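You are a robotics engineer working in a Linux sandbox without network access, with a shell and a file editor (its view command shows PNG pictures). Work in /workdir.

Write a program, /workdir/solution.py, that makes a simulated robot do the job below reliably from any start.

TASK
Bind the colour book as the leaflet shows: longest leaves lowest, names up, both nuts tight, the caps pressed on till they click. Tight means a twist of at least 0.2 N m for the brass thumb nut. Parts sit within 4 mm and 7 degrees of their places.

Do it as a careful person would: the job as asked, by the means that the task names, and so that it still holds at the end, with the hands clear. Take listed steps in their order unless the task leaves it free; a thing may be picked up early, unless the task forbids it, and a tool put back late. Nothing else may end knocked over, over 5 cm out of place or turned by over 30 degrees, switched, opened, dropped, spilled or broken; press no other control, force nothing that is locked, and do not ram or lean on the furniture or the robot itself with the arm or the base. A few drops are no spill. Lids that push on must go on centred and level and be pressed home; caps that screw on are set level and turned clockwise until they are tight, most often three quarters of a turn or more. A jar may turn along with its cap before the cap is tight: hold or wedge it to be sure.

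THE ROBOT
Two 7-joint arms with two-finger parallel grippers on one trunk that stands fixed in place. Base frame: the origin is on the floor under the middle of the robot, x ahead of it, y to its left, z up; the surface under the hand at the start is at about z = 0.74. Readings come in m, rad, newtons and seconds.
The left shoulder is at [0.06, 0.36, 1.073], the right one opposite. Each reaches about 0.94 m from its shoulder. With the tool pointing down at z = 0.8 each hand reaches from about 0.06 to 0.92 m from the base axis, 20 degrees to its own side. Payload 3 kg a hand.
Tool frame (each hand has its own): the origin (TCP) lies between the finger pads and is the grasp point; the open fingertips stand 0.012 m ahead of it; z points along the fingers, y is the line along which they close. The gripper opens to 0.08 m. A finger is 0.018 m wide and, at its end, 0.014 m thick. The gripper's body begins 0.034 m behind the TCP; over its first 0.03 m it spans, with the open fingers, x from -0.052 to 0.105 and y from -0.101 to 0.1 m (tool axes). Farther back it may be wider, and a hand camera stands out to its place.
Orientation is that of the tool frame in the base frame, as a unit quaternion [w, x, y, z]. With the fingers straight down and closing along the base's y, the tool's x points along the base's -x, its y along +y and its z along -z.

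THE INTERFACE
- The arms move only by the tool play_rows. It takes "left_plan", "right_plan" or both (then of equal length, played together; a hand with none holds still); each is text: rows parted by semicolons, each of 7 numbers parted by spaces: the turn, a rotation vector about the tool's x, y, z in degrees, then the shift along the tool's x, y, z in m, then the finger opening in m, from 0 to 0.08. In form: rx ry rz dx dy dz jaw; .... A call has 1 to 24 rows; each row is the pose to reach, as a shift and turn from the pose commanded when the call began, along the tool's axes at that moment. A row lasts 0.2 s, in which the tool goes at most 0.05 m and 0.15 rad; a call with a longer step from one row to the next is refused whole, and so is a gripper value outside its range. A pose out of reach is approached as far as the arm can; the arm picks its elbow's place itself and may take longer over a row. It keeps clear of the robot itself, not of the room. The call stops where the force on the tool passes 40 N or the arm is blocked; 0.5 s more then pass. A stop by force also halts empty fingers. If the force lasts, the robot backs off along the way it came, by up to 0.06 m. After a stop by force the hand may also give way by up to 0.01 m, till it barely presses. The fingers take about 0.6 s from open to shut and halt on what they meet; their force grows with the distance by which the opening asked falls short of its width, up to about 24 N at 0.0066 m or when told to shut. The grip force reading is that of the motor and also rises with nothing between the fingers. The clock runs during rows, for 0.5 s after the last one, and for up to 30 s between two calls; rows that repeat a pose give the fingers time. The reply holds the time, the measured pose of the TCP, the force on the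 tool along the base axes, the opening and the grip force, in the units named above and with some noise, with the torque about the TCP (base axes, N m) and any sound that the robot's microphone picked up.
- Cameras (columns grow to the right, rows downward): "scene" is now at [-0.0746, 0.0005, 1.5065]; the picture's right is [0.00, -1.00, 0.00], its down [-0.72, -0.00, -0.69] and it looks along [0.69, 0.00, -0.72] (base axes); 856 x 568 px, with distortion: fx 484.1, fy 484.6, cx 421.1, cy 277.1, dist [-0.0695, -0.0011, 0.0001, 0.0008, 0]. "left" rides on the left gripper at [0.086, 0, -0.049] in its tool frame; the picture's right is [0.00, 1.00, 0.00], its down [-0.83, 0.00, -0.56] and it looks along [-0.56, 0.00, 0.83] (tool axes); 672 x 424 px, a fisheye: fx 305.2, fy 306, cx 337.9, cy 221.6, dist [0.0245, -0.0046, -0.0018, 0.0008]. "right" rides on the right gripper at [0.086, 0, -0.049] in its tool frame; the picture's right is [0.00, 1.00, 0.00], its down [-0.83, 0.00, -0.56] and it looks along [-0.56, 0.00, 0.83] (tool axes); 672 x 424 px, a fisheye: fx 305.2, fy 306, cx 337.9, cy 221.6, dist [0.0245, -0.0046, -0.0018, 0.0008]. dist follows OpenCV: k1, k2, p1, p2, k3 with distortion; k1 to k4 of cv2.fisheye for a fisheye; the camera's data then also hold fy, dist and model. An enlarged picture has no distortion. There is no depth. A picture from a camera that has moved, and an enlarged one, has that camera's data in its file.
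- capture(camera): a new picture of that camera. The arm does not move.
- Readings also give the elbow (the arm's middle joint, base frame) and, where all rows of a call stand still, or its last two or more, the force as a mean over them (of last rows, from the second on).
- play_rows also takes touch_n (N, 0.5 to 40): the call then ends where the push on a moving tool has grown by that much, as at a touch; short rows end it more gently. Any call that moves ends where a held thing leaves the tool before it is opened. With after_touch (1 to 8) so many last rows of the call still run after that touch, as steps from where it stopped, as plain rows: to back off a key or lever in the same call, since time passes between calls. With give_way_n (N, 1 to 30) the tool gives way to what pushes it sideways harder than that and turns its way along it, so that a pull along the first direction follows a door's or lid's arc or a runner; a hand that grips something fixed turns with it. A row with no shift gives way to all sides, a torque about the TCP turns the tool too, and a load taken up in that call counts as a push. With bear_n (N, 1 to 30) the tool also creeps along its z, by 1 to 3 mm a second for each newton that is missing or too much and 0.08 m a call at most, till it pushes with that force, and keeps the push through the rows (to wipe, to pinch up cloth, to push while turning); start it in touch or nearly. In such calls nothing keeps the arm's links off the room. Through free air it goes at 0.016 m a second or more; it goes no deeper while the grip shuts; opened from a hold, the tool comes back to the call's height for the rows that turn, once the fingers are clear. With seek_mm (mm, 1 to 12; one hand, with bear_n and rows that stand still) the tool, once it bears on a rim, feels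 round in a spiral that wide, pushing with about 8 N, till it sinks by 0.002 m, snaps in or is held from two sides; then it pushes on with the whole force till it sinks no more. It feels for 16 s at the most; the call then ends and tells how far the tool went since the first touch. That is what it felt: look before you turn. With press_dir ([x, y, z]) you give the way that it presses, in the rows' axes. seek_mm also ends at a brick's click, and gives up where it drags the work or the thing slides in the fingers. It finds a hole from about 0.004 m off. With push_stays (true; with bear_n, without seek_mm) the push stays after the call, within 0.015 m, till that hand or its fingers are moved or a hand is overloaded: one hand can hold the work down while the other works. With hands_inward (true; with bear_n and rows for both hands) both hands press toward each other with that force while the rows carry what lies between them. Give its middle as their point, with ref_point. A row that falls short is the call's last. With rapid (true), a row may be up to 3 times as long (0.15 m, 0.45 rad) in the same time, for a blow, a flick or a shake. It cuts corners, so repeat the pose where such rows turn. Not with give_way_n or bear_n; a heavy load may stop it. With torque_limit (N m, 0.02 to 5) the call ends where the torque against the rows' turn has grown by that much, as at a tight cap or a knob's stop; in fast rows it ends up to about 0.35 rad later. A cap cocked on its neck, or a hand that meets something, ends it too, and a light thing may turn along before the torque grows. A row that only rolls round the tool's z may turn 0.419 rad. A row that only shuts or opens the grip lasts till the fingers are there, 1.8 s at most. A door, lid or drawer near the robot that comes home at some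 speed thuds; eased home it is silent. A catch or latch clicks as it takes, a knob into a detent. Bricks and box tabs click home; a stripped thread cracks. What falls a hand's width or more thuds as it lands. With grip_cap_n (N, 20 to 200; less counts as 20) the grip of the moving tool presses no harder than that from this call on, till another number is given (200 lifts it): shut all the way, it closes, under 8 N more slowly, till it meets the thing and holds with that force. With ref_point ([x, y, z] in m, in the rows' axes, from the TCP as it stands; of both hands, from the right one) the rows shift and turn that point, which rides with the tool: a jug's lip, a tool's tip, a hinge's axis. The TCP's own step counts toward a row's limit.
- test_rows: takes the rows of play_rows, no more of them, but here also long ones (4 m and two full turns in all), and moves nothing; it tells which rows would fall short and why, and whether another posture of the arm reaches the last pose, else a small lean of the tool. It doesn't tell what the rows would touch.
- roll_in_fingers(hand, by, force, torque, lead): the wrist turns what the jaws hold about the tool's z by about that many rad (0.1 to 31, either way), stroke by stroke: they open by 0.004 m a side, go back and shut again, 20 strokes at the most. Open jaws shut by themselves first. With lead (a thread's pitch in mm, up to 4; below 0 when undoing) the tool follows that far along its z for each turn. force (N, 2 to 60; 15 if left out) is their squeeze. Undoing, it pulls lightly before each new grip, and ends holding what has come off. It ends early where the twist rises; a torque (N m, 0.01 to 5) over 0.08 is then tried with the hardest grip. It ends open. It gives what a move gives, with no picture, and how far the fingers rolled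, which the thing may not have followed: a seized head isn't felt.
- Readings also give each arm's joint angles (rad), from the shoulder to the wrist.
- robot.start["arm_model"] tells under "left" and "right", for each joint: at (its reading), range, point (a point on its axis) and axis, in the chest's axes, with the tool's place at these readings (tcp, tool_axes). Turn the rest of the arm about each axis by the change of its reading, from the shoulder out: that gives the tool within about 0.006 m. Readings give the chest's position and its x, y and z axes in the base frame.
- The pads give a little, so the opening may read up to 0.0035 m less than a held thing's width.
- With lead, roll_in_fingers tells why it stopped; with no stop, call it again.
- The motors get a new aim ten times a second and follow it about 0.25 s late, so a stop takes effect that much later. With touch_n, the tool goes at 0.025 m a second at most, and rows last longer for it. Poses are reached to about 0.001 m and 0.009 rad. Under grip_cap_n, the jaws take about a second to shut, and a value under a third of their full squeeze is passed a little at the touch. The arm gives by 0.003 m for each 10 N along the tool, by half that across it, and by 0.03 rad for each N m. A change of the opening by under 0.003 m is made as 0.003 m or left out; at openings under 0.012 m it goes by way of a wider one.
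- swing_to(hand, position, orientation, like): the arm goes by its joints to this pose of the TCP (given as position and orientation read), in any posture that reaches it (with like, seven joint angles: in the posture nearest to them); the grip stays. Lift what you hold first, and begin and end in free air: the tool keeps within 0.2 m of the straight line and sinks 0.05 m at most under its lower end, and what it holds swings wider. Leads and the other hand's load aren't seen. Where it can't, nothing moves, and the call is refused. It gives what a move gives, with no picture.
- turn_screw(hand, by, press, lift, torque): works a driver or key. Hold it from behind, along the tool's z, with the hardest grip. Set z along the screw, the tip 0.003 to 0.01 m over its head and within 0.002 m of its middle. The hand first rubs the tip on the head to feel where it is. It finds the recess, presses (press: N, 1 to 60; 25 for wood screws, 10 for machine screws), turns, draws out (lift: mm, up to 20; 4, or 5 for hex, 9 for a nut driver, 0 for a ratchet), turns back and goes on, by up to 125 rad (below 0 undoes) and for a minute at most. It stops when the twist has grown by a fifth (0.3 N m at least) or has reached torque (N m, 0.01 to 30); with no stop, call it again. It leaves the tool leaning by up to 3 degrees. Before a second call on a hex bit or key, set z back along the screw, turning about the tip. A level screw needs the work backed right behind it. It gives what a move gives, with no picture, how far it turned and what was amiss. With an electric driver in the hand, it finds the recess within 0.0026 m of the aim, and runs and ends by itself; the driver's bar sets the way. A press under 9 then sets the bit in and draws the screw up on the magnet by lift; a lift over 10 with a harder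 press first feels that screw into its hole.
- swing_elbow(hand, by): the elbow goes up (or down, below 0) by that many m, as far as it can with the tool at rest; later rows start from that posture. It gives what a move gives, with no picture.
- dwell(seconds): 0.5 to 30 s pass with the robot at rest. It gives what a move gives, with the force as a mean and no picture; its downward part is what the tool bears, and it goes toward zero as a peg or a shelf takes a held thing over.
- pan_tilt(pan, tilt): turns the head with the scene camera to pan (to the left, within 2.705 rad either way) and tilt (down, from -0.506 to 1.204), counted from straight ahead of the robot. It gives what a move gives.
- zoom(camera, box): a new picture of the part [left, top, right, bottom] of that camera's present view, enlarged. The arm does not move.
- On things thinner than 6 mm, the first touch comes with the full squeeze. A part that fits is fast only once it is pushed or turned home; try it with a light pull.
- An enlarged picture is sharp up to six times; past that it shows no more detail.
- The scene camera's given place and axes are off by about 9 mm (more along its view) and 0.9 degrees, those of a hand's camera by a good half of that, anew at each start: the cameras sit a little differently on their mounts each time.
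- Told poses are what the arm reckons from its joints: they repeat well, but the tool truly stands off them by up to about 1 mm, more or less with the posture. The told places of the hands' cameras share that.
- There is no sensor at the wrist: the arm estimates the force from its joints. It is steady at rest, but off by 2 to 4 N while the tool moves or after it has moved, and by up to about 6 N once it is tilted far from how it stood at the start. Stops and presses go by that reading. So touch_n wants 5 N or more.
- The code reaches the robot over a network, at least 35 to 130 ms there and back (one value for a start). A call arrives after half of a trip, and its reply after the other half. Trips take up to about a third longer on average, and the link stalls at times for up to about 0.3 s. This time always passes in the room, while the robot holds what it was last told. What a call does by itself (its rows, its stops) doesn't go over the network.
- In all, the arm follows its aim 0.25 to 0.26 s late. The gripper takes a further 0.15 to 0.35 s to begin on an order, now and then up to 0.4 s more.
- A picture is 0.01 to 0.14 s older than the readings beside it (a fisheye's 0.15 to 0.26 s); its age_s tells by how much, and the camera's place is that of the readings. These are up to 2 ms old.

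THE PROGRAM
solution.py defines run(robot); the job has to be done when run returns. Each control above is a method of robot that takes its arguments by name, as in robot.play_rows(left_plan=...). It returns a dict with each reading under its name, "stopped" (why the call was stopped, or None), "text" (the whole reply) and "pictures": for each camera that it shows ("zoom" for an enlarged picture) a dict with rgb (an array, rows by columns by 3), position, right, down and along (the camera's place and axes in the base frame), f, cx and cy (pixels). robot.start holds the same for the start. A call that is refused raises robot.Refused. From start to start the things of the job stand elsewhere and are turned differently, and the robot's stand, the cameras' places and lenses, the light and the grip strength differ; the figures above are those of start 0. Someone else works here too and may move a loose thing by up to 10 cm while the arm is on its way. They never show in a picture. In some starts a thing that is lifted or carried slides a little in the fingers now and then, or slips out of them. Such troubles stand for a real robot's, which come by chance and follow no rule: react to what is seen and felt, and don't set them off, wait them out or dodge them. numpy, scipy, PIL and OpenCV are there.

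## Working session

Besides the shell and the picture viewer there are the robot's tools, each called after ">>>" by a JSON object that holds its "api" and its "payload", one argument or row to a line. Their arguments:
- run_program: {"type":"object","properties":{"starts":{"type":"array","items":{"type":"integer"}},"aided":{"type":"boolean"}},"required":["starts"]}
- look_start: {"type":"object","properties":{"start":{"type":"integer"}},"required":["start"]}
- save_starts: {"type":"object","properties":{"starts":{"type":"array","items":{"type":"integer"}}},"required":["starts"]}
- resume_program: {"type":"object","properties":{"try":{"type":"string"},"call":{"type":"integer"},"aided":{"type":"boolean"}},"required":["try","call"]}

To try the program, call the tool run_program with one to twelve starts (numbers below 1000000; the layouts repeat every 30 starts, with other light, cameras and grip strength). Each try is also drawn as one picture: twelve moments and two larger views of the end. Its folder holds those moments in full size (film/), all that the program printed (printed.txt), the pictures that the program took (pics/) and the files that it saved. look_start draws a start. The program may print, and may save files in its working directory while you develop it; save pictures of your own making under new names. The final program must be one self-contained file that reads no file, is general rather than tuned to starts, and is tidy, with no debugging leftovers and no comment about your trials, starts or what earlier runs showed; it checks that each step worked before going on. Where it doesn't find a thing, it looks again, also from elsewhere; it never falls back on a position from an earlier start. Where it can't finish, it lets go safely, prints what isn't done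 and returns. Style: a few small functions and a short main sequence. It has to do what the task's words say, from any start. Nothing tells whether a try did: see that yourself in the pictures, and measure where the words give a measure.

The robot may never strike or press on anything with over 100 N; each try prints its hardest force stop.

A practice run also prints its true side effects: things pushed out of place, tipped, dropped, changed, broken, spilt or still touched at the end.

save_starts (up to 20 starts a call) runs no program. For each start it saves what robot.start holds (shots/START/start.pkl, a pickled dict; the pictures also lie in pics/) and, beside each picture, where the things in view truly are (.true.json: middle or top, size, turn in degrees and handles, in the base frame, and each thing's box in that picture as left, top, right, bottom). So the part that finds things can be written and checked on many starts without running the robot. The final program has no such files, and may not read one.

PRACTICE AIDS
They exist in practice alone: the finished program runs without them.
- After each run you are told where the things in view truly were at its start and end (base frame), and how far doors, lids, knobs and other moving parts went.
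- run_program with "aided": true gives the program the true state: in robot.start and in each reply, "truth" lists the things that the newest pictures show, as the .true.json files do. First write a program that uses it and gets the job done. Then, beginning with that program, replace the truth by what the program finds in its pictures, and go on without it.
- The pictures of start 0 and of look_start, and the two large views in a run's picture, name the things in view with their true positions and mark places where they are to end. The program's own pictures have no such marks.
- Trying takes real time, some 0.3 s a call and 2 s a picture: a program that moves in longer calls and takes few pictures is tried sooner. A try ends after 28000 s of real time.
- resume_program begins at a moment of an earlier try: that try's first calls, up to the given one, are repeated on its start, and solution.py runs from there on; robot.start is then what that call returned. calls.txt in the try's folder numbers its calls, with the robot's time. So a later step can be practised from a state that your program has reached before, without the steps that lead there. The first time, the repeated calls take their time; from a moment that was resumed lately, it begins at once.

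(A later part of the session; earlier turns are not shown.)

```bash
cd /workdir && cat src/d_survey.py src/e_stack.py
```

```text
# ---------------------------------------------------------------- getting to know the place

def hole_pixels(view, hole):
    """Where the middle of a hole lies in a picture, or None."""
    sight = hole - view.T[:3, 3]
    if tilt_of(-sight / np.linalg.norm(sight)) > 48 or not view.sees(hole + 0.008 * spokes(6)).all():
        return None
    T, good = fit_edges(view, ring(np.zeros(3), HOLE_RADIUS), frame(hole), [1e-6] * 3 + [0.003] * 3, (0.002, 0.001))
    middle = view.project(T[:3, 3])
    return middle if good.mean() > 0.75 else None


def camera_fix(views, pairs):
    """The camera's true seat on its mount, from pairs of holes seen in several views; also the pixels' misfit."""
    ends = np.array([[0, -PITCH / 2, 0], [0, PITCH / 2, 0]])
    holes = np.vstack([carry(T, ends) for T in pairs])
    sightings = []
    for view in views:
        for seen, (k, pair) in itertools.product(hole_pairs(view), enumerate(pairs)):
            agreement = seen[:3, 1] @ pair[:3, 1]
            if np.linalg.norm(seen[:3, 3] - pair[:3, 3]) < 0.04 and abs(agreement) > 0.99:
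                middles = [hole_pixels(view, hole) for hole in carry(seen, ends * np.sign(agreement))]
                if all(middle is not None for middle in middles):
                    sightings += [(view, 2 * k + end, middle) for end, middle in enumerate(middles)]
    if len(sightings) < 30:
        return None, np.inf
    groups = [(view, [k for v, k, _ in sightings if v is view], np.array([p for v, _, p in sightings if v is view]))
              for view in views]

    def misses(x):
        places = holes + np.c_[x[7:].reshape(-1, 2), np.full(len(holes), x[6])]
        return np.concatenate([(view.project(places[ks], nudged(view.told, x[:6])) - pixels).ravel()
                               for view, ks, pixels in groups if ks])

    x = least_squares(lambda x: np.r_[misses(x), x[6] / 0.0003, x[7:] / 0.05], np.zeros(7 + 2 * len(holes)),
                      loss="soft_l1", f_scale=0.7, x_scale=0.001).x
    log('calib', len(sightings), np.degrees(x[:3]), x[3:7] * 1e3, np.median(np.abs(misses(x))))  #DBG
    return x[:6], np.median(np.abs(misses(x)))


def leaf_heads(view):
    """Hole pairs that have a leaf's head round them."""
    return [T for T in hole_pairs(view) if any(
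        fit_plate(view, Plate(LENGTHS[-1], T @ frame([0, 0, 0], turn)), LOOSE) for turn in (0, 180))]


def calibrate(arm):
    """Look at the leaves' holes from several sides to learn how the hand's camera really sits."""
    for x, y in ((0.74, 0.22), (0.70, 0.12), (0.78, 0.32), (0.62, 0.25)):
        arm.travel(arm.looking_at([x, y * arm.outward, LEAF_REST], 0.25))
        pairs = leaf_heads(arm.look())
        pairs = sorted(pairs, key=lambda T: abs(T[1, 3] - y * arm.outward))[:8]
        if len(pairs) < 3:
            continue
        middle = np.mean([T[:3, 3] for T in pairs], axis=0) * [1, 1, 0] + [-0.02, 0, LEAF_REST]
        middle[0] = min(middle[0], 0.76)
        views = []
        for dx, dy, yaw, lean in ((0, 0.06, 0, 25), (0.04, -0.06, 0, 28), (-0.06, 0, 0, 20), (0, 0, 0, 2),
                                  (0, 0, 60, 10), (-0.02, 0, 120, 10), (-0.02, 0, 80, 32)):
            arm.travel(arm.looking_at(middle + [dx, dy * arm.outward, 0], 0.185, yaw * arm.outward, lean))
            views.append(arm.look())
        fix, misfit = camera_fix(views, pairs)
        if misfit < 0.35:
            arm.fix = fix
            return
    raise Trouble(f"the {arm.side} camera finds no leaves to calibrate on")


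def spot_board(arm):
    """Look for the posts from one place after another; gives the board's frame by the clearest sight of them."""
    best = (0.3, None)
    for x, y in ((0.76, 0.0), (0.76, 0.12), (0.76, -0.12), (0.68, 0.05), (0.68, -0.05)):
        arm.travel(arm.looking_at([x, y, PLAIN_TIP], 0.2, 0, 30))
        best = max(best, find_board(arm.look()), key=lambda found: found[0])
        if best[0] > 0.5:
            break
    if best[1] is None:
        raise Trouble("the board's posts are not to be seen")
    return best[1]


def locate_board(arm, posts=POSTS):
    """Measure the tips of some posts from close by with this arm's own camera."""
    arm.take_turn()
    for attempt, (distance, lean) in enumerate(((0.105, 28), (0.12, 36), (0.11, 22), (0.105, 28))):
        guess = spot_board(arm) if arm.board is None or attempt > 1 else arm.board
        tips = carry(guess, POSTS)
        arm.travel(arm.looking_at(tips.mean(0), distance, heading(guess[:, 0]), lean), jaw=max(arm.jaw, 0.03))
        board = fit_board(arm.look(tips * 1.25 - tips.mean(0) * 0.25), guess, posts, 0.024 if attempt else 0.008)
        if board is not None:
            arm.note_board(board)
            return
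    raise Trouble("the board's posts are not to be made out")


def survey(arm, places):
    """The plates that lie about as seen from over these places; where sightings differ, the closest and best counts."""
    found = []
    for x, y in places:
        arm.travel(arm.looking_at([x, y, LEAF_REST], 0.25), jaw=0.08)
        view = arm.look()
        found += [(np.linalg.norm(plate.middle - view.T[:3, 3]), plate) for plate in find_plates(view)]
    found.sort(key=lambda item: item[0] - 2 * item[1].fit)
    plates = distinct([plate for distance, plate in found if distance < 0.35])
    log('survey', arm.side, *['\n   %d %s %.1f %.2f' % (p.length * 1e3 + .5, p.T[:3, 3], heading(p.T[:, 0]), p.redness) for p in plates])  #DBG
    return plates


def distinct(plates):
    kept = []
    for plate in plates:
        if all(np.linalg.norm(plate.middle - other.middle) > 0.02 for other in kept):
            kept.append(plate)
    return kept


def take_stock(bench, again):
    """Get to know the cameras and the board, and find the bar and the leaves: (green, red), the longest first."""
    plates = []
    for back, sides in ((0.10, (0.15, 0.29)), (0.17, (0.05, 0.22, 0.38)), (0.02, (0.12, 0.25, 0.38))):
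        for arm in bench.arms:
            arm.take_turn()
            if not arm.fix.any():
                calibrate(arm)
            if arm.board is None:
                locate_board(arm)
            x, y = arm.board[:2, 3]
            plates = distinct(survey(arm, [(x - back, y + arm.outward * side) for side in sides]) + plates)
        bench.pairs = [sorted((p for p in plates if p.length == length), key=lambda p: p.redness) for length in LENGTHS]
        bench.bar = next((plate for plate in plates if plate.is_bar), None)
        if bench.bar and all(len(pair) == 2 for pair in bench.pairs):
            bench.rests = [Plate(leaf.length, leaf.T) for pair in bench.pairs for leaf in pair]
            return
    raise Trouble("not all of the leaves and the bar are to be seen")


# ---------------------------------------------------------------- stacking the leaves and the bar

PAD_DEPTH = 0.003
CLEAR = THREAD_TIP + 0.008


@dataclass
class Grip:
    """Where the pads' lowest corner takes a plate (in its frame), and the hand's yaw from the plate's, and lean.

    The tip is how far the plate's far edge is raised at its seat, which lets the arm reach farther."""
    point: np.ndarray
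    turn: float
    lean: float
    tip: float = 0.0

    def on(self, T, arm):
        attitude = arm.pose_of(T @ Pose(np.zeros(3), self.turn, self.lean).matrix)
        yaw = wrap(attitude.yaw, arm.bearing(T[:3, 3]) + 140 * arm.outward)
        return pose_putting(pad_corner(attitude.lean), carry(T, self.point), yaw, attitude.lean, attitude.roll)

    def at(self, seat):
        return seat @ frame([-BAR_THICK / 2 * np.radians(self.tip), 0, 0], pitch=-self.tip)


def grips_for(plate, arm):
    """Ways to hold a plate by its long sides, the handiest first."""
    depth = -plate.thick - PAD_DEPTH
    if plate.is_bar:
        return [Grip(np.array([0, 0, depth]), -90 * arm.outward, lean, tip) for tip in (0, 2, 4) for lean in (25, 33, 42)]
    handy = min(plate.length / 2 - LEAF_HEAD, 0.045) + 0.005
    return [Grip(np.array([-back, 0, depth]), 0.0, lean) for lean in (25, 33, 40)
            for back in np.arange(handy, plate.length - LEAF_HEAD - 0.003, 0.006)]


def choose_grip(bench, plate, seat):
    """The first arm and grip that are in reach and clear of the posts, both where the plate lies and at its seat."""
    def room(way):
        arm, grip = way
        poses = [grip.on(T, arm) for T in (plate.T, arm.board @ grip.at(seat))]
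        gaps = [clearance(pose, plate.gape, post_lines(arm.board)) - 0.009 for pose in poses]
        return min(0, *gaps, *(LONGEST_STRETCH - arm.stretch(pose) for pose in poses))
    way = max(((arm, grip) for arm in bench.nearest(plate.middle) for grip in grips_for(plate, arm)), key=room)  #DBG
    log('grip', way[0].side, way[1].point, way[1].lean, way[1].tip, round(room(way), 4))  #DBG
    return max(((arm, grip) for arm in bench.nearest(plate.middle) for grip in grips_for(plate, arm)), key=room)


def head_of(plate):
    """Points that frame a plate's holes."""
    corners = plate.corners * [1, 1.2, 1] + np.outer([1, 1, 0, 0], [0.006, 0, 0])
    corners[:, 0] = np.maximum(corners[:, 0], -0.035)
    return carry(plate.T, corners)


def pick_plate(arm, plate, grip):
    """Look at a plate once more and take it; gives its frame in the tool's."""
    arm.travel(grip.on(plate.T, arm).shifted(0.025 * UP), jaw=plate.gape, height=CLEAR + 0.016)
    seen = fit_plate(arm.look(head_of(plate)), plate, LYING, (0.004, 0.002, 0.001))
    if seen is None:
        raise Trouble(f"{plate.name} is no longer where it was")
    log('pick', plate.length, seen.T[:3, 3], heading(seen.T[:, 0]))  #DBG
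    pose = grip.on(seen.T, arm)
    arm.reach(pose.shifted(0.014 * UP), within=0.002)
    if not arm.go(pose, touch_n=10):
        arm.go(arm.asked.shifted(0.001 * UP))
    if arm.off(pose) > 0.007 or not arm.grip(plate.width - 0.0045, plate.width + 0.0025):
        raise Trouble(f"{plate.name} is not to be gripped")
    held = np.linalg.inv(arm.T) @ seen.T
    held[1, 3] -= carry(held, grip.point)[1]
    return held


def pose_for(arm, held, place):
    """The pose that brings a held plate's frame onto another."""
    return arm.pose_of(place @ np.linalg.inv(held))


def seen_in_hand(arm, view, plate, held):
    guess = Plate(plate.length, arm.T @ held)
    seen = fit_plate(view, guess, HELD, (0.005, 0.003, 0.0015, 0.001), doubt=0.15)
    log('   in hand', seen and step_between(guess.T, seen.T) * [57, 57, 57, 1e3, 1e3, 1e3], guess.shares)  #DBG
    return seen and np.linalg.inv(arm.T) @ seen.T


def line_up(arm, plate, held, seat):
    """Hold a plate just short of its posts and measure both in one picture; gives its frame in the tool's."""
    posts = POSTS[np.abs(POSTS[:, 1] - seat[1, 3]) < (0.05 if plate.is_bar else 0.02)]
    for back in (0.028, 0.036, 0.044):
        short = arm.board @ frame([-back, 0, CLEAR + plate.thick - BOARD - seat[2, 3]]) @ seat
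        arm.travel(pose_for(arm, held, short), height=pose_for(arm, held, short).position[2])
        view = arm.look(np.vstack([head_of(Plate(plate.length, short)), carry(arm.board, posts + [0.01, 0, 0])]))
        seen, board = seen_in_hand(arm, view, plate, held), fit_board(view, arm.board, posts)
        if seen is not None and board is not None:
            arm.note_board(board)
            return seen
    raise Trouble(f"{plate.name} and its posts are not to be made out")


def thread_on(arm, plate, held, seat):
    """Bring a held plate's holes over their posts, slide it down them and let it go just over its seat."""
    for _ in range(3):
        held = line_up(arm, plate, held, seat)
        down = pose_for(arm, held, arm.board @ seat)
        tips = down.shifted((PLAIN_TIP - BOARD - seat[2, 3] + plate.thick) * UP)
        arm.reach(tips.shifted(0.006 * UP), within=0.0015)
        arm.go(tips.shifted(-0.003 * UP), speed=0.1, touch_n=15)
        now = seen_in_hand(arm, arm.look(head_of(Plate(plate.length, arm.T @ held))), plate, held)
        if not arm.stopped and now is not None and np.linalg.norm(step_between(held, now)[3:]) < 0.002:
            arm.go(down.shifted((PAD_DEPTH + 0.002) * UP), speed=0.2, touch_n=15)
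            arm.fingers(arm.width + 0.007)
            arm.reach(arm.asked.at_height(CLEAR + 0.016))
            return
        held = held if now is None else now
        arm.reach(tips.shifted(0.012 * UP))
    raise Trouble(f"{plate.name} does not go over its posts")


def is_seated(arm, plate, seat):
    """Whether the hand's camera sees a plate lie flat on its seat."""
    guess = Plate(plate.length, arm.board @ seat)
    seen = fit_plate(arm.look(head_of(guess)), guess, HELD, doubt=0.15)
    log('   seated', seen and step_between(guess.T, seen.T) * [57, 57, 57, 1e3, 1e3, 1e3], guess.shares)  #DBG
    return seen is not None and abs(step_between(guess.T, seen.T)[5]) < 0.55 * plate.thick


def seek_plate(bench, plate):
    """Look for a plate round where it was and then all over the tray, where it may lie on anything."""
    board = bench.board
    spots = [carry(board, [x, y, 0]) for x in (-0.17, -0.03) for y in np.linspace(-0.36, 0.36, 7)]
    for spot in [plate.middle] + sorted(spots, key=lambda spot: np.linalg.norm(spot - plate.middle)):
        arm = bench.nearest(spot)[0]
        arm.take_turn()
        arm.travel(arm.within_reach(arm.looking_at(spot, 0.22)), jaw=0.08)
        view = arm.look()
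        for seen in (seen for z in (LEAF_REST, MAT + plate.thick) for seen in find_plates(view, z, LOOSE)):
            on_posts = np.linalg.norm((seen.T[:3, 3] - board[:3, 3])[:2]) < 0.045 and abs(seen.T[0, 3] - board[0, 3]) < 0.004
            if bench.is_like(seen, plate) and not on_posts:
                arm.travel(arm.within_reach(arm.looking_at(seen.middle, 0.15, lean=10.0)))
                seen = fit_plate(arm.look(), seen, LOOSE, (0.005, 0.003, 0.0015, 0.001), doubt=0.15)
                log('sought', plate.name, seen and (seen.T[:3, 3], Rotation.from_matrix(seen.T[:3, :3]).as_euler("ZYX", degrees=True)))  #DBG
                if seen is not None:
                    return seen.T
    raise Trouble(f"{plate.name} is not to be found")


def lay_plate(bench, plate, seat, again):
    """Take a plate to its seat, which is given in the board's frame."""
    log('PLATE', plate.name, seat[:3, 3], again)  #DBG
    if again:
        arm = bench.nearest((bench.board @ seat)[:3, 3])[0]
        locate_board(arm)
        if is_seated(arm, plate, seat):
            return
        plate.T = seek_plate(bench, plate)
    arm, grip = choose_grip(bench, plate, seat)
    arm.take_turn()
    thread_on(arm, plate, pick_plate(arm, plate, grip), grip.at(seat))
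    if not is_seated(arm, plate, seat):
        raise Trouble(f"{plate.name} is not seen on its seat")
```

```bash
cd /workdir && cat src/g_mount.py
```

```text
# ---------------------------------------------------------------- bringing nuts and caps to their posts

NUT_GAPE = 0.035
MOUNTING_LEANS = (25, 33, 42)
TURNING_LEANS = (-25, -20, -15, -8, 0, 10, 20, 30, 36, 42, 47)


def book_points(board):
    """Points in the stacked book, its nuts and its board."""
    x, y = np.meshgrid(np.linspace(-0.152, 0.026, 23), np.linspace(-0.075, 0.075, 21))
    leaves = sum(x > LEAF_HEAD - length - 0.004 for length in LENGTHS) * LEAF_THICK
    z = (leaves + 0.028 * (np.abs(x) < 0.016)) * (np.abs(y) < 0.068) * (x < 0.02)
    return carry(board, np.vstack([np.stack([x, y, share * z], -1).reshape(-1, 3) for share in (0.5, 1)]))


def leaflet_points(board):
    y, z = np.meshgrid(np.arange(-0.32, 0.1, 0.02), np.arange(0, 0.2, 0.02))
    return board[:3, 3] + np.stack([LEAFLET + 0.55 * z, y, z + TABLE - BOARD], -1).reshape(-1, 3)


def rest_points(leaves):
    """Points along the two rests on which each leaf lay."""
    return np.vstack([carry(leaf.T, [x, y, -LEAF_THICK]) for leaf in leaves for y in np.linspace(-0.015, 0.015, 5)
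                      for x in (LEAF_HEAD - 0.032, LEAF_HEAD - leaf.length + 0.012)])


def hindrance(arm, pose, jaw, obstacles):
    """By how much a pose is out of reach, too low for the hand's cameras, or too near to things."""
    corners = np.array([(box[i, 0], 0, box[1, 2]) for box in hand_boxes(jaw)[:3] for i in (0, 1)])
    return max(0, arm.stretch(pose) - LONGEST_STRETCH, MAT + 0.003 - carry(pose.matrix, corners)[:, 2].min(),
               0.005 - clearance(pose, jaw, obstacles))


def ground_heights(part, points):
    """How high the ground is under points near a part: the tray's where the picture shows wood, else the table's."""
    colours = part.ground.colours(points[None] * [1, 1, 0] + MAT * UP)[0]
    wood = colours[:, 0] - colours[:, 2] > 0.35
    return np.maximum(np.where(wood, MAT, TABLE), part.middle[2] - part.kind.depth(part.axis) - 0.001)


def holds_on(arm, part):
    """Poses that take a part by its wall or its ends with the finger tips just over the ground."""
    kind, bearing = part.kind, arm.bearing(part.middle)
    soles = np.array([(x, side * (kind.radius + y), 0.013) for x in (-0.01, 0, 0.01)
                      for side in (-1, 1) for y in (0.004, 0.012, 0.02)])
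    ways = [(kind.turn_point, lean) for lean in TURNING_LEANS]
    ways += [(kind.mount_point, lean) for lean in MOUNTING_LEANS if part.is_upright]
    for (point, lean), turn in itertools.product(ways, range(0, 360, 15)):
        yaw = wrap(heading(part.axis) + turn, bearing + 140 * arm.outward)
        if -15 < (yaw - bearing) * arm.outward < 275:
            pose = pose_putting(point, part.middle, yaw, lean)
            tips = carry(pose.matrix, soles)
            yield pose.shifted(max(0, (ground_heights(part, tips) - tips[:, 2]).max() + 0.001) * UP), point


def righting_lean(held):
    """The lean at which a held part stands most nearly upright, and the tilt that it has then."""
    return min(((lean, tilt_of(Pose(np.zeros(3), 0, lean).matrix[:3, :3] @ held.axis)) for lean in TURNING_LEANS),
               key=lambda item: item[1])


def mounting_yaw(arm, point, post, lean):
    """The least yaw at which the arm gets a point of its tool over a post, or None."""
    tip = carry(arm.board, post) + 0.007 * UP
    for yaw in np.linspace(heading(arm.board[:, 0]), arm.bearing(tip), 4):
        if arm.stretch(pose_putting(point, tip, yaw, lean)) < LONGEST_STRETCH:
            return yaw
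    return None


@dataclass
class Hold:
    """A way to take a part, and the yaw at which it then goes on its post; None if it has to be set down first."""
    cost: float
    arm: Arm
    part: Part
    pose: Pose
    yaw: float


def choose_hold(bench, kind, post):
    """The best way to take one of the loose parts of a kind: straight to its post, or else to stand it up."""
    holds = []
    for arm, part in itertools.product(bench.arms, (part for part in bench.loose if part.kind is kind)):
        obstacles = bench.obstacles(but=part)
        for pose, point in holds_on(arm, part):
            held = part.moved(np.linalg.inv(pose.matrix))
            yaw = mounting_yaw(arm, point, post, pose.lean) if point == kind.mount_point else None
            skew = np.degrees(np.arcsin(abs(held.axis[1])))
            cost = 30 * (yaw is None) + righting_lean(held)[1] * (yaw is None) + 4 * min(skew, 90 - skew)
            cost += 20000 * hindrance(arm, pose, 2 * kind.radius + 0.014, obstacles)
            cost += 2000 * np.linalg.norm(held.middle - point) + 40000 * max(held.middle[2] - 0.0125, 0)
            cost += 0.05 * abs(pose.lean) + 0.02 * abs(pose.yaw - arm.bearing(part.middle) - 30 * arm.outward)
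            cost += 50 * sum(arm is hold.arm and abs(pose.yaw - hold.pose.yaw) < 20 and
                             np.linalg.norm(part.middle - hold.part.middle) < 0.005 for hold in bench.tried)
            holds.append(Hold(cost, arm, part, pose, yaw))
    if not holds:
        raise Trouble(f"no loose {kind.name} is to be seen")
    hold = min(holds, key=lambda hold: hold.cost)  #DBG
    log('hold', hold.arm.side, kind.name, hold.part.middle, round(hold.cost, 1), hold.pose.angles.round(), hold.yaw, carry(np.linalg.inv(hold.pose.matrix), hold.part.middle))  #DBG
    return min(holds, key=lambda hold: hold.cost)


def pick_part(hold):
    """Look once more, then take the part; gives it in the tool's frame."""
    arm, part, gape = hold.arm, hold.part, 2 * hold.part.kind.radius + 0.014
    arm.take_turn()
    arm.travel(hold.pose.shifted(0.03 * UP), jaw=gape)
    seen = seen_near(arm.look(around(part.middle, 0.026)), part, UP)
    if seen is None or np.linalg.norm(seen.middle - part.middle) > 0.005:
        raise Trouble(f"a {part.kind.name} is no longer where it was")
    pose = hold.pose.shifted(seen.middle - part.middle)
    arm.reach(pose.shifted(0.018 * UP), within=0.002)
    if not arm.go(pose, speed=0.25, touch_n=8) or not arm.grip(0.012, 2 * part.kind.radius + 0.004):
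        raise Trouble(f"a {part.kind.name} is not to be gripped")
    held = Part(part.kind, seen.middle, UP if part.is_upright else part.axis).moved(np.linalg.inv(arm.T))
    held.middle[1] = 0
    arm.reach(arm.asked.shifted(0.03 * UP))
    return held


def set_down(bench, arm, held):
    """Stand a held part on a free spot of the tray, as upright as the wrist allows; gives the spot."""
    spot, lean, obstacles = bench.free_spot(), righting_lean(held)[0], bench.obstacles()
    poses = []
    for turn in (90, 270, 60, 120, 240, 30, 150, 210):
        pose = pose_putting(held.middle, spot, arm.bearing(spot) + turn * arm.outward, lean)
        lowest = min(held.moved(pose.matrix).hull[:, 2].min(), carry(pose.matrix, pad_corner(lean))[2])
        poses.append(pose.shifted((MAT + 0.001 - lowest) * UP))
    pose = min(poses, key=lambda pose: hindrance(arm, pose, arm.width + 0.012, obstacles))
    log('set down', spot, pose.angles, hindrance(arm, pose, arm.width + 0.012, obstacles))  #DBG
    arm.travel(pose.shifted(0.012 * UP), within=0.002)
    arm.go(pose, speed=0.08, touch_n=7)
    arm.fingers(arm.width + 0.012)
    arm.reach(arm.asked.shifted(0.03 * UP))
    return spot


def slip_over(arm, held, post, yaw):
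    """Measure a held part and its post in one picture, and let it go over the post's tip; tells whether it did."""
    kind, lean, posts = held.kind, arm.asked.lean, POSTS[POSTS[:, 1] * post[1] > 0]

    def over(offset):
        return pose_putting(held.middle, carry(arm.board, post + offset + kind.depth(UP) * UP), yaw, lean)

    arm.travel(over([-0.026, 0, 0.012]))
    guess = held.moved(arm.T)
    view = arm.look(np.vstack([around(guess.middle, 0.02), *(around(tip, 0.012) for tip in carry(arm.board, posts))]))
    seen, board = seen_near(view, guess, UP, least=0.3, sway=0), fit_board(view, arm.board, posts)
    log('   in hand', seen and (seen.middle - guess.middle) * 1e3)  #DBG
    if board is None:
        raise Trouble("the board is no longer where it was")
    arm.note_board(board)
    if seen is None or np.linalg.norm(seen.middle - guess.middle) > 0.003:
        return False
    held = seen.moved(np.linalg.inv(arm.T))
    for aside in (np.zeros(3), *0.0012 * spokes(6)[[0, 3, 1, 4, 2, 5]]):
        arm.reach(over(aside + 0.004 * UP), within=0.001)
        arm.go(over(aside - 0.0035 * UP), speed=0.04, touch_n=7)
        log('   sunk', (over(0).position - arm.pose.position) * 1e3)  #DBG
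        if arm.pose.position[2] < over(-0.0018 * UP).position[2]:
            arm.fingers(arm.width + 0.008)
            arm.reach(arm.asked.shifted(0.02 * UP))
            return True
        arm.go(over(aside + 0.004 * UP), speed=0.1)
    return False


def height_on_post(arm, kind, post):
    """How high over the bar a part of this kind stands on a post, or None if there is none."""
    tip = carry(arm.board, post)
    pose = pose_putting(kind.mount_point, tip + 0.025 * UP, heading(arm.board[:, 0]), 22.0)
    arm.travel(arm.within_reach(pose), jaw=NUT_GAPE, height=0.855)
    part = Part(kind, tip * [1, 1, 0] + (BAR_SEAT + 0.004 + kind.depth(UP)) * UP, UP)
    seen = seen_near(arm.look(around(part.middle, 0.03)), part, (tip - arm.eye) * [1, 1, 0], least=0.5, sway=0)
    log('   on post', seen and (seen.middle - part.middle + 0.004 * UP) * 1e3)  #DBG
    if seen is None or np.linalg.norm((seen.middle - tip)[:2]) > 0.003:
        return None
    return seen.middle[2] - kind.depth(UP) - BAR_SEAT


def put_on_post(bench, kind, post, again):
    """Take a loose part of this kind to a post, by way of a free spot where it lies awkwardly."""
    log('MOUNT', kind.name, post, again)  #DBG
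    if again:
        arm, bench.loose = bench.nearest(carry(bench.board, post))[0], []
        locate_board(arm, POSTS[1:3] if kind is NUT else POSTS[::3])
        if height_on_post(arm, kind, post) is not None:
            return
    for _ in range(7):
        if not any(part.kind is kind for part in bench.loose):
            bench.loose = find_parts(bench, bench.wanted)
        hold = choose_hold(bench, kind, post)
        bench.loose.remove(hold.part)
        bench.tried.append(hold)
        held = pick_part(hold)
        if hold.yaw is not None and slip_over(hold.arm, held, post, hold.yaw):
            if height_on_post(hold.arm, kind, post) is None:
                break
            return
        part = examine(hold.arm, kind, set_down(bench, hold.arm, held) + 0.008 * UP)
        bench.loose += [part] if part else []
    raise Trouble(f"a {kind.name} does not go on its post")


# ---------------------------------------------------------------- tightening and pressing home

HOLDING = 22.0


def touch_book(arm, post):
    """Set shut fingers on the corner of the stack that is farthest from a post, leaning away from it."""
    spot = carry(arm.board, [LEAF_HEAD - LENGTHS[0] + 0.001, (1.5 * PITCH + 0.02) * arm.outward, LEAF_THICK])
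    pose = pose_putting(pad_corner(-15), spot, heading(spot - carry(arm.board, post)), -15)
    arm.take_turn()
    arm.travel(pose.shifted(0.012 * UP), jaw=0.0)
    if arm.go(pose.shifted(-0.007 * UP), speed=0.1, touch_n=6):
        raise Trouble("the book is not under the holding hand")


def bear_down(arm, slack):
    """Press the book to the tray with no push sideways, which would drag its leaves."""
    inward = unit((arm.shoulder - arm.pose.position) * [1, 1, 0])
    for _ in range(4):
        missing = HOLDING * UP - arm.force
        if np.linalg.norm(missing) < slack:
            return
        arm.go(arm.asked.shifted((0.4 * missing[2] * inward - missing) / 2200), speed=0.1)
    if arm.force[2] < HOLDING / 2:
        raise Trouble("the book is not under the holding hand")


def strokes_for(arm, post):
    """Ways to turn a nut clockwise, as poses 8 degrees apart, the best first: in reach and off the next post.

    They span one or two of the nut's eight lobes, so that each new grip finds it as the last one did."""
    plain_posts = post_lines(arm.board, POSTS[1:3])

    def pose_at(turn, lean):
        pose = pose_putting(NUT.turn_point, carry(arm.board, post), heading(arm.board[:, 0]) + turn * arm.outward, lean)
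        return pose.shifted((BAR_SEAT + 0.004 - carry(pose.matrix, pad_corner(lean))[2]) * UP)

    ways = [(96, 138, 0), *itertools.product([48], range(138, 163, 4), (0, -10, -20, -25, -30, -35, -40, -45))]
    ranked = []
    for span, most, lean in ways:
        poses = [pose_at(turn, lean) for turn in range(most - span, most + 1, 8)][::-arm.outward]
        amiss = max(max(0, arm.stretch(pose) - LONGEST_STRETCH, 0.0048 - clearance(pose, NUT_GAPE, plain_posts))
                    for pose in poses)
        ranked.append((60000 * amiss + most - lean - span, poses))
    return [poses for _, poses in sorted(ranked, key=lambda way: way[0])]


def turn_nut(arm, stroke):
    """Swing back, grip the nut and turn it bit by bit. Gives how far off the hand's axis it was along the pads,
    which shows in how the hand is pulled aside; or None if it is so tight that the pads ride up its lobes."""
    back = [pose for pose in stroke[::-1] if pose.yaw > arm.asked.yaw + 1]
    arm.play([(pose, NUT_GAPE) for pose in [arm.asked] + back])
    arm.recheck(0.4)
    arm.play([(stroke[0], NUT_GAPE), (stroke[0], 0.0)])
    least, pulled = arm.width, arm.pose.position - stroke[0].position
    log('X', 0, arm.width, arm.moment[2], ((arm.pose.position - arm.asked.position) * 1e3).round(1), arm.partner.force)  #DBG
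    for k in range(1, len(stroke), 2):
        arm.play([(pose, 0.0) for pose in stroke[k:k + 2]])
        least = min(least, arm.width)
        log('X', k * 8 + 8, arm.width, arm.moment[2], ((arm.pose.position - arm.asked.position) * 1e3).round(1), arm.partner.force)  #DBG
        if arm.stopped or arm.width < 2 * NUT.radius - 0.004:
            raise Trouble("a nut does not turn as it should")
        if arm.width > least + 0.0006:
            return None
    chord = direction(stroke[0].yaw) - direction(stroke[-1].yaw)
    return (arm.pose.position - stroke[-1].position - pulled) @ chord / (chord @ chord)


def screw_down(arm, post):
    """Turn a nut stroke by stroke till it is tight; gives the number of turns.

    A leaning right hand drags the book on the way that the nut is off its axis, so it aims a little past the nut."""
    strokes = strokes_for(arm, post)
    arm.travel(strokes[0][3].shifted(0.03 * UP), jaw=NUT_GAPE)
    stroke = next((stroke for stroke in strokes[:8] if arm.can_reach(*stroke[3::-1], *stroke)), strokes[0])
    log('stroke', stroke[0].angles, stroke[-1].angles, len(stroke))  #DBG
    arm.reach(stroke[3].shifted(0.025 * UP), within=0.0015)
    if not arm.go(stroke[3], speed=0.2, touch_n=8):
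        raise Trouble("the fingers do not get round a nut")
    shift, past = 0.0, 1.5 * (arm.side == "right" and stroke[0].lean < 0)
    for turns in np.arange(0, 9, (stroke[0].yaw - stroke[-1].yaw) / 360):
        bear_down(arm.partner, 7)
        offset = turn_nut(arm, [pose.shifted(shift * direction(stroke[0].yaw)) for pose in stroke])
        if offset is None:
            log('turns', turns)  #DBG
            return turns
        shift = np.clip((shift + past * (shift + offset)) / 2, -0.005, 0.008)
        log('X 99 0.0 0 [%.1f %.1f]' % (offset * 1e3, shift * 1e3))  #DBG
    raise Trouble("a nut turns on and on")


def tighten(bench, post, again):
    """Screw a nut down while the other hand holds the book; one that stops too soon is tried once more."""
    arm = bench.left if post[1] > 0 else bench.right
    log('TIGHTEN', arm.side)  #DBG
    locate_board(arm, POSTS[1:3])
    touch_book(arm.partner, post)
    bear_down(arm.partner, 2.5)
    turns = screw_down(arm, post)
    arm.fingers(NUT_GAPE)
    arm.park()
    arm.partner.let_go()
    locate_board(arm, POSTS[1:3])
    height = height_on_post(arm, NUT, post)
    if height is None or height > 0.002 or (turns < 5.3 and not again):
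        raise Trouble("a nut does not seem to be down on the bar")


def press_home(bench, post, again):
    """Push a cap down with shut finger tips till it clicks; it takes only while upright, so they stay over the post."""
    arm = bench.nearest(carry(bench.board, post))[0]
    log('PRESS', arm.side)  #DBG
    locate_board(arm, POSTS[::3])
    top = carry(arm.board, post + [0.0005, 0, 0.0065])
    poses = [pose_putting(pad_corner(lean), top, arm.bearing(top), lean) for lean in (15, 25, 33)]
    pose = min(poses, key=lambda pose: max(arm.stretch(pose), LONGEST_STRETCH - 0.005))
    arm.travel(pose.shifted(0.005 * UP), jaw=0.0, within=0.001)
    arm.sounds = ""
    arm.go(pose.shifted(-0.002 * UP), speed=0.1)
    start, inward = arm.pose.position, unit((arm.shoulder - top) * [1, 1, 0])
    for step in range(36):
        if "snap" in arm.sounds or "click" in arm.sounds or arm.stopped or arm.pose.position[2] < start[2] - 0.005:
            break
        deeper = 0.0018 * (0.2 * inward - UP) * (arm.force[2] < 34)
        rocking = 0.001 * spokes(6)[step // 2 % 6] * (step > 20)
        arm.go(arm.asked.shifted(deeper + 0.6 * (start + rocking - arm.pose.position) * [1, 1, 0]), speed=0.1)
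        log('X', step, ((arm.pose.position - start) * 1e3).round(1), arm.force, arm.sounds)  #DBG
    arm.go(pose.shifted(0.02 * UP), speed=0.3)
    if "snap" not in arm.sounds and "click" not in arm.sounds:
        raise Trouble("a cap does not click")
```

```bash
cd /workdir && cat src/f_small.py src/h_bench.py src/i_main.py; cat tools/build.sh tools/res.sh tools/brief.sh
```

```text
# ---------------------------------------------------------------- finding the nuts and caps

def brassiness(colours):
    orange, yellow = colours[..., 0] - colours[..., 1], colours[..., 1] - colours[..., 2]
    glare = np.maximum(colours[..., 0] - np.log(212), 0)
    return cv2.GaussianBlur(np.minimum(yellow - orange, yellow + 3 * orange - 0.3) + 3 * glare, (0, 0), 0.8)


def darkness(colours):
    return cv2.GaussianBlur(-colours.max(-1), (0, 0), 0.8)


@dataclass(frozen=True)
class Kind:
    """A round part. Its rims are (radius, height over the grip's middle, way their face looks); the first two
    bound the wall that is gripped. Its middle lies at one point of the tool to mount it, at another to turn it."""
    name: str
    rims: tuple
    likeness: object
    mount_point: tuple
    turn_point: tuple

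    @property
    def radius(self):
        return self.rims[0][0]

    def depth(self, axes):
        """How far the part reaches below its middle when its axis points this way."""
        axes = np.asarray(axes).T
        return np.max([radius * np.hypot(axes[0], axes[1]) - height * axes[2] for radius, height, _ in self.rims], 0)


NUT = Kind("nut", ((0.0127, 0.005, 1), (0.0127, -0.005, -1), (0.0075, -0.010, -1), (0.0036, 0.005, 1), (0.0036, -0.010, -1)),
           brassiness, (-0.004, 0, 0.008), (0, 0, 0.008))
CAP = Kind("cap", ((0.0071, 0.0045, 1), (0.0071, -0.0075, -1), (0.004, 0.0075, 1), (0.0033, -0.0075, -1)),
           darkness, (-0.007, 0, 0.0118), (0, 0, 0.0095))


@dataclass(eq=False)
class Part:
    """A nut or cap, with its axis towards its top, and a picture of the ground round it."""
    kind: Kind
    middle: np.ndarray
    axis: np.ndarray
    ground: View = None

    @property
    def is_upright(self):
        return tilt_of(self.axis) < 15

    @property
    def hull(self):
        across = Rotation.align_vectors([self.axis], [UP])[0].apply(spokes(12))
        return np.vstack([self.middle + radius * across + height * self.axis for radius, height, _ in self.kind.rims])

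    def moved(self, T):
        return Part(self.kind, carry(T, self.middle), T[:3, :3] @ self.axis)


class EdgeMap:
    """How clear an edge a picture has at each spot round a place, for each of eight directions."""
    STEP, HALF = 0.00025, 128

    def __init__(self, view, place):
        self.eye, self.range = view.T[:3, 3], np.linalg.norm(place - view.T[:3, 3])
        self.facing = Rotation.align_vectors([place - self.eye], [UP])[0].as_matrix()
        ticks = np.arange(-self.HALF, self.HALF) * self.STEP
        points = place + np.stack(np.broadcast_arrays(ticks[:, None], ticks, 0.0), -1) @ self.facing.T
        du, dv = np.gradient(cv2.GaussianBlur(view.colours(points), (0, 0), 0.8), axis=(0, 1))
        slopes = np.array([np.linalg.norm(du * c + dv * s, axis=2) for c, s, _ in spokes(16)[:8]])
        self.sharp = np.tanh(np.maximum(slopes - 0.7 * np.roll(slopes, 4, 0), 0) / 0.06) * view.sees(points)
        self.soft = self.sharp

    def soften(self, blur):
        size = blur / self.STEP
        widened = ndimage.maximum_filter(self.sharp, (1, int(size) | 1, int(size) | 1))
        self.soft = ndimage.gaussian_filter(widened, (0, size / 2, size / 2))

    def cells(self, points):
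        X = (points - self.eye) @ self.facing
        return X[..., :2] / X[..., 2:] * self.range / self.STEP + self.HALF

    def support(self, points, tangents):
        cells = self.cells(points)
        run = self.cells(points + 1e-4 * tangents) - cells
        direction = np.round(np.arctan2(-run[..., 0], run[..., 1]) / np.pi * 8).astype(int) % 8
        cells = np.clip(np.round(cells).astype(int), 0, 2 * self.HALF - 1)
        return self.soft[direction, cells[..., 0], cells[..., 1]]


def contours(kind, middles, axes, eye):
    """For many poses of a part: points on its rims and flanks, their tangents, and whether the eye sees them."""
    sight = unit(eye - middles)
    facing, aside = (axes * sight).sum(1)[:, None], unit(np.cross(axes, sight))
    middles, axes, aside, ahead = (v[:, None] for v in (middles, axes, aside, np.cross(aside, axes)))
    pieces = []
    for k, (radius, height, face) in enumerate(kind.rims):
        c, s = spokes(int(8 + 1200 * radius)).T[:2, :, None]
        seen = (face * facing > 0.15) | ((s.T > 0.05) & (k < 2) & (face * facing > -0.9))
        pieces.append((middles + height * axes + radius * (c * aside + s * ahead), c * ahead - s * aside, seen))
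    heights = np.linspace(kind.rims[0][1], kind.rims[1][1], 7)[1:-1, None]
    for side in (-kind.radius, kind.radius):
        pieces.append((middles + heights * axes + side * aside, axes + 0 * heights, np.abs(facing + 0 * heights.T) < 0.9))
    return [np.hstack(column) for column in zip(*pieces)]


def fit_part(views, kind, middles, axes, fixed=np.zeros(3), sway=1.0):
    """Improve many guesses by chance steps, none along `fixed`; gives the best part and how well it matches."""
    maps, chance = [EdgeMap(view, middles.mean(0)) for view in views], np.random.default_rng(0)

    def match(middles, axes):
        shares = []
        for edges in maps:
            points, tangents, seen = contours(kind, middles, axes, edges.eye)
            shares.append((edges.support(points, tangents) * seen).sum(1) / (seen.sum(1) + 10))
        return np.mean(shares, axis=0)

    for blur, kept in ((1.5, 200), (1.1, 120), (0.8, 60), (0.6, 30), (0.4, 15), (0.3, 8), (0.3, 4)):
        for edges in maps:
            edges.soften(blur / 1000)
        best = np.argsort(-match(middles, axes))[:kept]
        shifts, turns = chance.normal(0, 0.0006 * blur, (2, len(best), max(20, 1200 // kept), 3))
        shifts[:, 0] = turns[:, 0] = 0
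        middles = middles[best, None] + shifts - (shifts @ fixed)[..., None] * fixed
        axes = unit(axes[best, None] + sway * turns / kind.radius)
        scores = match(middles.reshape(-1, 3), axes.reshape(-1, 3)).reshape(len(best), -1)
        middles, axes = (v[np.arange(len(best)), scores.argmax(1)] for v in (middles, axes))
    best = scores.max(1).argmax()
    log('fit_part', kind.name, middles[best], 'tilt %.0f to %.0f score %.2f' % (tilt_of(axes[best]), heading(axes[best]), scores.max()))  #DBG
    return Part(kind, middles[best], axes[best], views[0]), scores.max()


def seen_near(view, part, fixed=None, least=0.4, sway=1.0):
    """The part as one picture shows it close to where it is thought to be, or None.

    One picture leaves one direction open; unless another is given, that is the line of sight."""
    fixed = unit(part.middle - view.T[:3, 3] if fixed is None else fixed)
    shifts = np.random.default_rng(0).normal(0, 0.002, (600, 3))
    middles = part.middle + shifts - np.outer(shifts @ fixed, fixed)
    seen, score = fit_part([view], part.kind, middles, np.tile(part.axis, (600, 1)), fixed, sway)
    return seen if score > least else None


def around(place, reach):
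    return place + reach * np.vstack([np.eye(3), -np.eye(3)])


def examine(arm, kind, place):
    """Look at a place from above and from two sides; gives the part that rests there, or None."""
    views = []
    for turn, lean, distance in ((0, 30, 0.16), (120, -15, 0.18), (240, -15, 0.18)):
        pose = arm.looking_at(place, distance, arm.bearing(place) + turn * arm.outward, lean)
        arm.travel(arm.within_reach(pose), jaw=0.04, height=0.845)
        views.append(arm.look(around(place, 0.042)))
    chance, count = np.random.default_rng(0), 9000
    axes = unit(chance.normal(size=(count, 3)))
    axes[::6], axes[1::12] = UP, -UP
    middles = place + chance.uniform(-0.009, 0.009, (count, 3))
    middles[:, 2] = chance.choice([TABLE, MAT], count) + 0.001 + kind.depth(axes)
    part, score = fit_part(views, kind, middles, axes)
    return part if score > 0.47 else None


def blobs(view, kind):
    """Places where a spot of this kind's size and colour stands out, with how clearly it does."""
    points, colours = view.from_above(MAT + 0.004, 0.2, 0.001)
    likeness = kind.likeness(colours)
    disc = cv2.getStructuringElement(cv2.MORPH_ELLIPSE, (9, 9))
    core = cv2.GaussianBlur(likeness, (0, 0), 4) if kind is NUT else cv2.erode(likeness, disc)
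    offsets = np.round(spokes(12)[:, :2] * (kind.radius + 0.0075) * 1000).astype(int)
    strength = np.sort([core - np.roll(likeness, k, (0, 1)) for k in offsets], axis=0)[2] * view.sees(points)
    tops = (strength == ndimage.maximum_filter(strength, 15)) & (strength > 0.25)
    return list(zip(points[tops], strength[tops]))


def likely_places(views, kind):
    """Where parts of a kind may lie, the likeliest first: a spot counts for more if two views agree on it."""
    found = sorted((blob for view in views for blob in blobs(view, kind)), key=lambda blob: -blob[1])
    ranked = []
    for place, _ in found:
        if all(np.linalg.norm(place - other) > 0.015 for _, other in ranked):
            alike = [(strength, other) for other, strength in found if np.linalg.norm(place - other) < 0.015]
            ranked.append((sum(strength for strength, _ in alike[:2]), np.mean([other for _, other in alike], axis=0)))
    ranked.sort(key=lambda item: -item[0])
    log('likely', kind.name, *['%.2f(%.3f,%.3f)' % (s, *p[:2]) for s, p in ranked[:7]])  #DBG
    return [place for score, place in ranked if score > 0.4]


def find_parts(bench, wanted):
    """Look over the table, one stretch after another, till as many loose parts are found as `wanted` lists."""
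    found = []
    for arm, sides in ((bench.right, (0.25, 0.43)), (bench.right, (0.10, 0.34, 0.52)), (bench.left, (0.12, 0.32))):
        arm.take_turn()
        views = []
        for k, side in enumerate(sides):
            for back in (0.17, -0.03)[::(-1) ** k]:
                place = arm.board[:3, 3] + [-back, side * arm.outward, MAT - BOARD]
                arm.travel(arm.within_reach(arm.looking_at(place, 0.23)), jaw=0.08)
                views.append(arm.look())
        for kind in (NUT, CAP):
            places = [place for place in likely_places(views, kind) if place[0] < arm.board[0, 3] + LEAFLET]
            for place in places[:5]:
                known = [part.middle for part in found if part.kind is kind]
                if len(known) < wanted.count(kind) and all(np.linalg.norm(place - p) > 0.018 for p in known):
                    part = examine(arm, kind, place)
                    found += [part] if part and all(np.linalg.norm(part.middle - p) > 0.01 for p in known) else []
        if len(found) == len(wanted):
            break
    return found


# ---------------------------------------------------------------- the job

class Bench:
    """The two arms and what is known of the loose things on the table."""

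    def __init__(self, robot):
        self.left, self.right = self.arms = Arm(robot, "left"), Arm(robot, "right")
        self.left.partner, self.right.partner = self.right, self.left
        self.pairs, self.bar, self.rests = [], None, []
        self.loose, self.tried, self.wanted = [], [], [NUT, NUT, CAP, CAP]

    @property
    def board(self):
        return self.left.board

    def nearest(self, place):
        return sorted(self.arms, key=lambda arm: np.linalg.norm(place - arm.shoulder))

    def is_like(self, seen, plate):
        """Whether a plate in a picture has the length and the colour of one that was seen before."""
        twins = [leaf for pair in self.pairs for leaf in pair if leaf.length == plate.length] or [plate]
        return seen.length == plate.length and plate is min(twins, key=lambda leaf: abs(leaf.redness - seen.redness))

    def obstacles(self, but=None):
        return np.vstack([book_points(self.board), leaflet_points(self.board), rest_points(self.rests),
                          *(part.hull for part in self.loose if part is not but)])

    def free_spot(self):
        """Between the rests of a long leaf, where both arms reach best."""
        spots = [carry(leaf.T, [0.004 - leaf.length / 2, 0, 0]) * [1, 1, 0] + MAT * UP
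                 for leaf in self.rests if leaf.length >= LENGTHS[2]]
        spots = [spot for spot in spots if all(np.linalg.norm(spot - part.middle) > 0.05 for part in self.loose)]
        return min(spots, key=lambda spot: np.linalg.norm(spot - self.left.shoulder) / 2
                   + np.linalg.norm(spot - self.right.shoulder))

    def stand_clear(self):
        for arm in sorted(self.arms, key=lambda arm: arm.width < 0.005):
            try:
                arm.let_go()
            except Trouble as trouble:
                print(f"While the {arm.side} hand stands clear: {trouble}.")

    def persist(self, step, *arguments):
        """Do a step; after trouble, let go and have the step look at things afresh."""
        for attempt in range(5):
            try:
                return step(self, *arguments, again=attempt > 0)
            except Trouble as trouble:
                print(f"Trouble: {trouble}.")
                log('TROUBLE', trouble)  #DBG
                self.stand_clear()
        raise Trouble("five attempts have failed")


def stack_leaves(bench):
    bench.persist(take_stock)
    for level, pair in enumerate(bench.pairs, 1):
        for leaf, side in zip(pair, (1, -1)):
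            bench.persist(lay_plate, leaf, frame([0, side * 1.5 * PITCH, level * LEAF_THICK]))


def lay_bar(bench):
    bench.persist(lay_plate, bench.bar, frame([0, 0, BAR_SEAT - BOARD]))


def screw_nuts_on(bench):
    for post in POSTS[[3, 0]]:
        bench.persist(put_on_post, NUT, post)
        bench.wanted.remove(NUT)
    for post in POSTS[[0, 3]]:
        bench.persist(tighten, post)


def press_caps_on(bench):
    for post in POSTS[[2, 1]]:
        bench.persist(put_on_post, CAP, post)
        bench.wanted.remove(CAP)
        bench.persist(press_home, post)


def run(robot):
    bench, stages = Bench(robot), [stack_leaves, lay_bar, screw_nuts_on, press_caps_on]
    try:
        while stages:
            stages[0](bench)
            stages.pop(0)
        print("The book is bound.")
    except Trouble as trouble:
        print(f"Not done, as {trouble}:", ", ".join(stage.__name__.replace("_", " ") for stage in stages))
    bench.stand_clear()
#!/bin/bash
# build.sh [extra main]  -> dev build ; build.sh final -> stripped
cd /workdir
if [ "$1" = final ]; then cat src/*.py | grep -v '#DBG' > solution.py; else cat src/*.py $1 > solution.py; fi
python3 -m py_compile solution.py
#!/bin/bash
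# res.sh run main.py : dev build whose run() starts from a resumed moment; calibration is taken from that run's log
cd /workdir
python3 - "$1" > /tmp/state.py <<'P'
import sys,re,numpy as np
L=open(f'/workdir/runs/{sys.argv[1]}/log.txt',errors='replace').read()
c=re.findall(r'calib \d+ \[(.*?)\] \[(.*?)\]',L)
fx=[list(np.radians(np.array(a.split(),float)))+list(np.array(b.split(),float)[:3]/1e3) for a,b in c]
b=re.findall(r'fit_board \[(.*?)\] (\S+)',L)[-1]
print('\n\nFIX =',[[float(v) for v in f] for f in fx]); print('BOARD0 =',[float(v) for v in b[0].split()],',',b[1])
lv={}
for l,p,h in re.findall(r'\n   (\d+) \[(.*?)\] (\S+) \S+',L):
    p=[float(v) for v in p.split()]
    if int(l)!=132: lv.setdefault((int(l),round(p[1]*50)),(int(l)/1000,p,float(h)))
print('LEAVES =',list(lv.values()))
print('''
class Resumed:
    def __init__(self, robot):
        self.r = robot
        self.start = dict(robot.capture(camera='left'))
        self.start['pictures'] = {**self.start['pictures'], **robot.capture(camera='right')['pictures']}
        self.start = {**robot.dwell(seconds=0.5), 'pictures': self.start['pictures']}
    def __getattr__(self, k): return getattr(self.r, k)

def resumed(robot):
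    robot = Resumed(robot)
    bench = Bench(robot); left, right = bench.arms
    bench.rests = [Plate(l, frame(p, h)) for l, p, h in LEAVES]
    for arm, fix in zip((left, right), FIX):
        arm.fix, arm.board, arm.jaw = np.array(fix), frame(*BOARD0), round(arm.width, 3)
    return bench
''')
P
cat src/*.py /tmp/state.py $2 > solution.py; python3 -m py_compile solution.py
#!/bin/bash
grep -a -E "${2:-fit_board|in hand|LEAF|BAR|seated|^board|stopped|^grip}" /workdir/runs/$1/log.txt | sed -n '/LEAF\|BAR/,$p' | sed -E 's/([0-9]\.[0-9])[0-9]{3}([] ])/\1\2/g' | tr -s ' ' | tr '\n' '|' | sed 's/LEAF/\nLEAF/g; s/BAR/\nBAR/'; echo
```

```bash
cd /workdir && tools/build.sh && tail -15 solution.py
```

```text
        bench.persist(put_on_post, CAP, post)
        bench.wanted.remove(CAP)
        bench.persist(press_home, post)


def run(robot):
    bench, stages = Bench(robot), [stack_leaves, lay_bar, screw_nuts_on, press_caps_on]
    try:
        while stages:
            stages[0](bench)
            stages.pop(0)
        print("The book is bound.")
    except Trouble as trouble:
        print(f"Not done, as {trouble}:", ", ".join(stage.__name__.replace("_", " ") for stage in stages))
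    bench.stand_clear()
```

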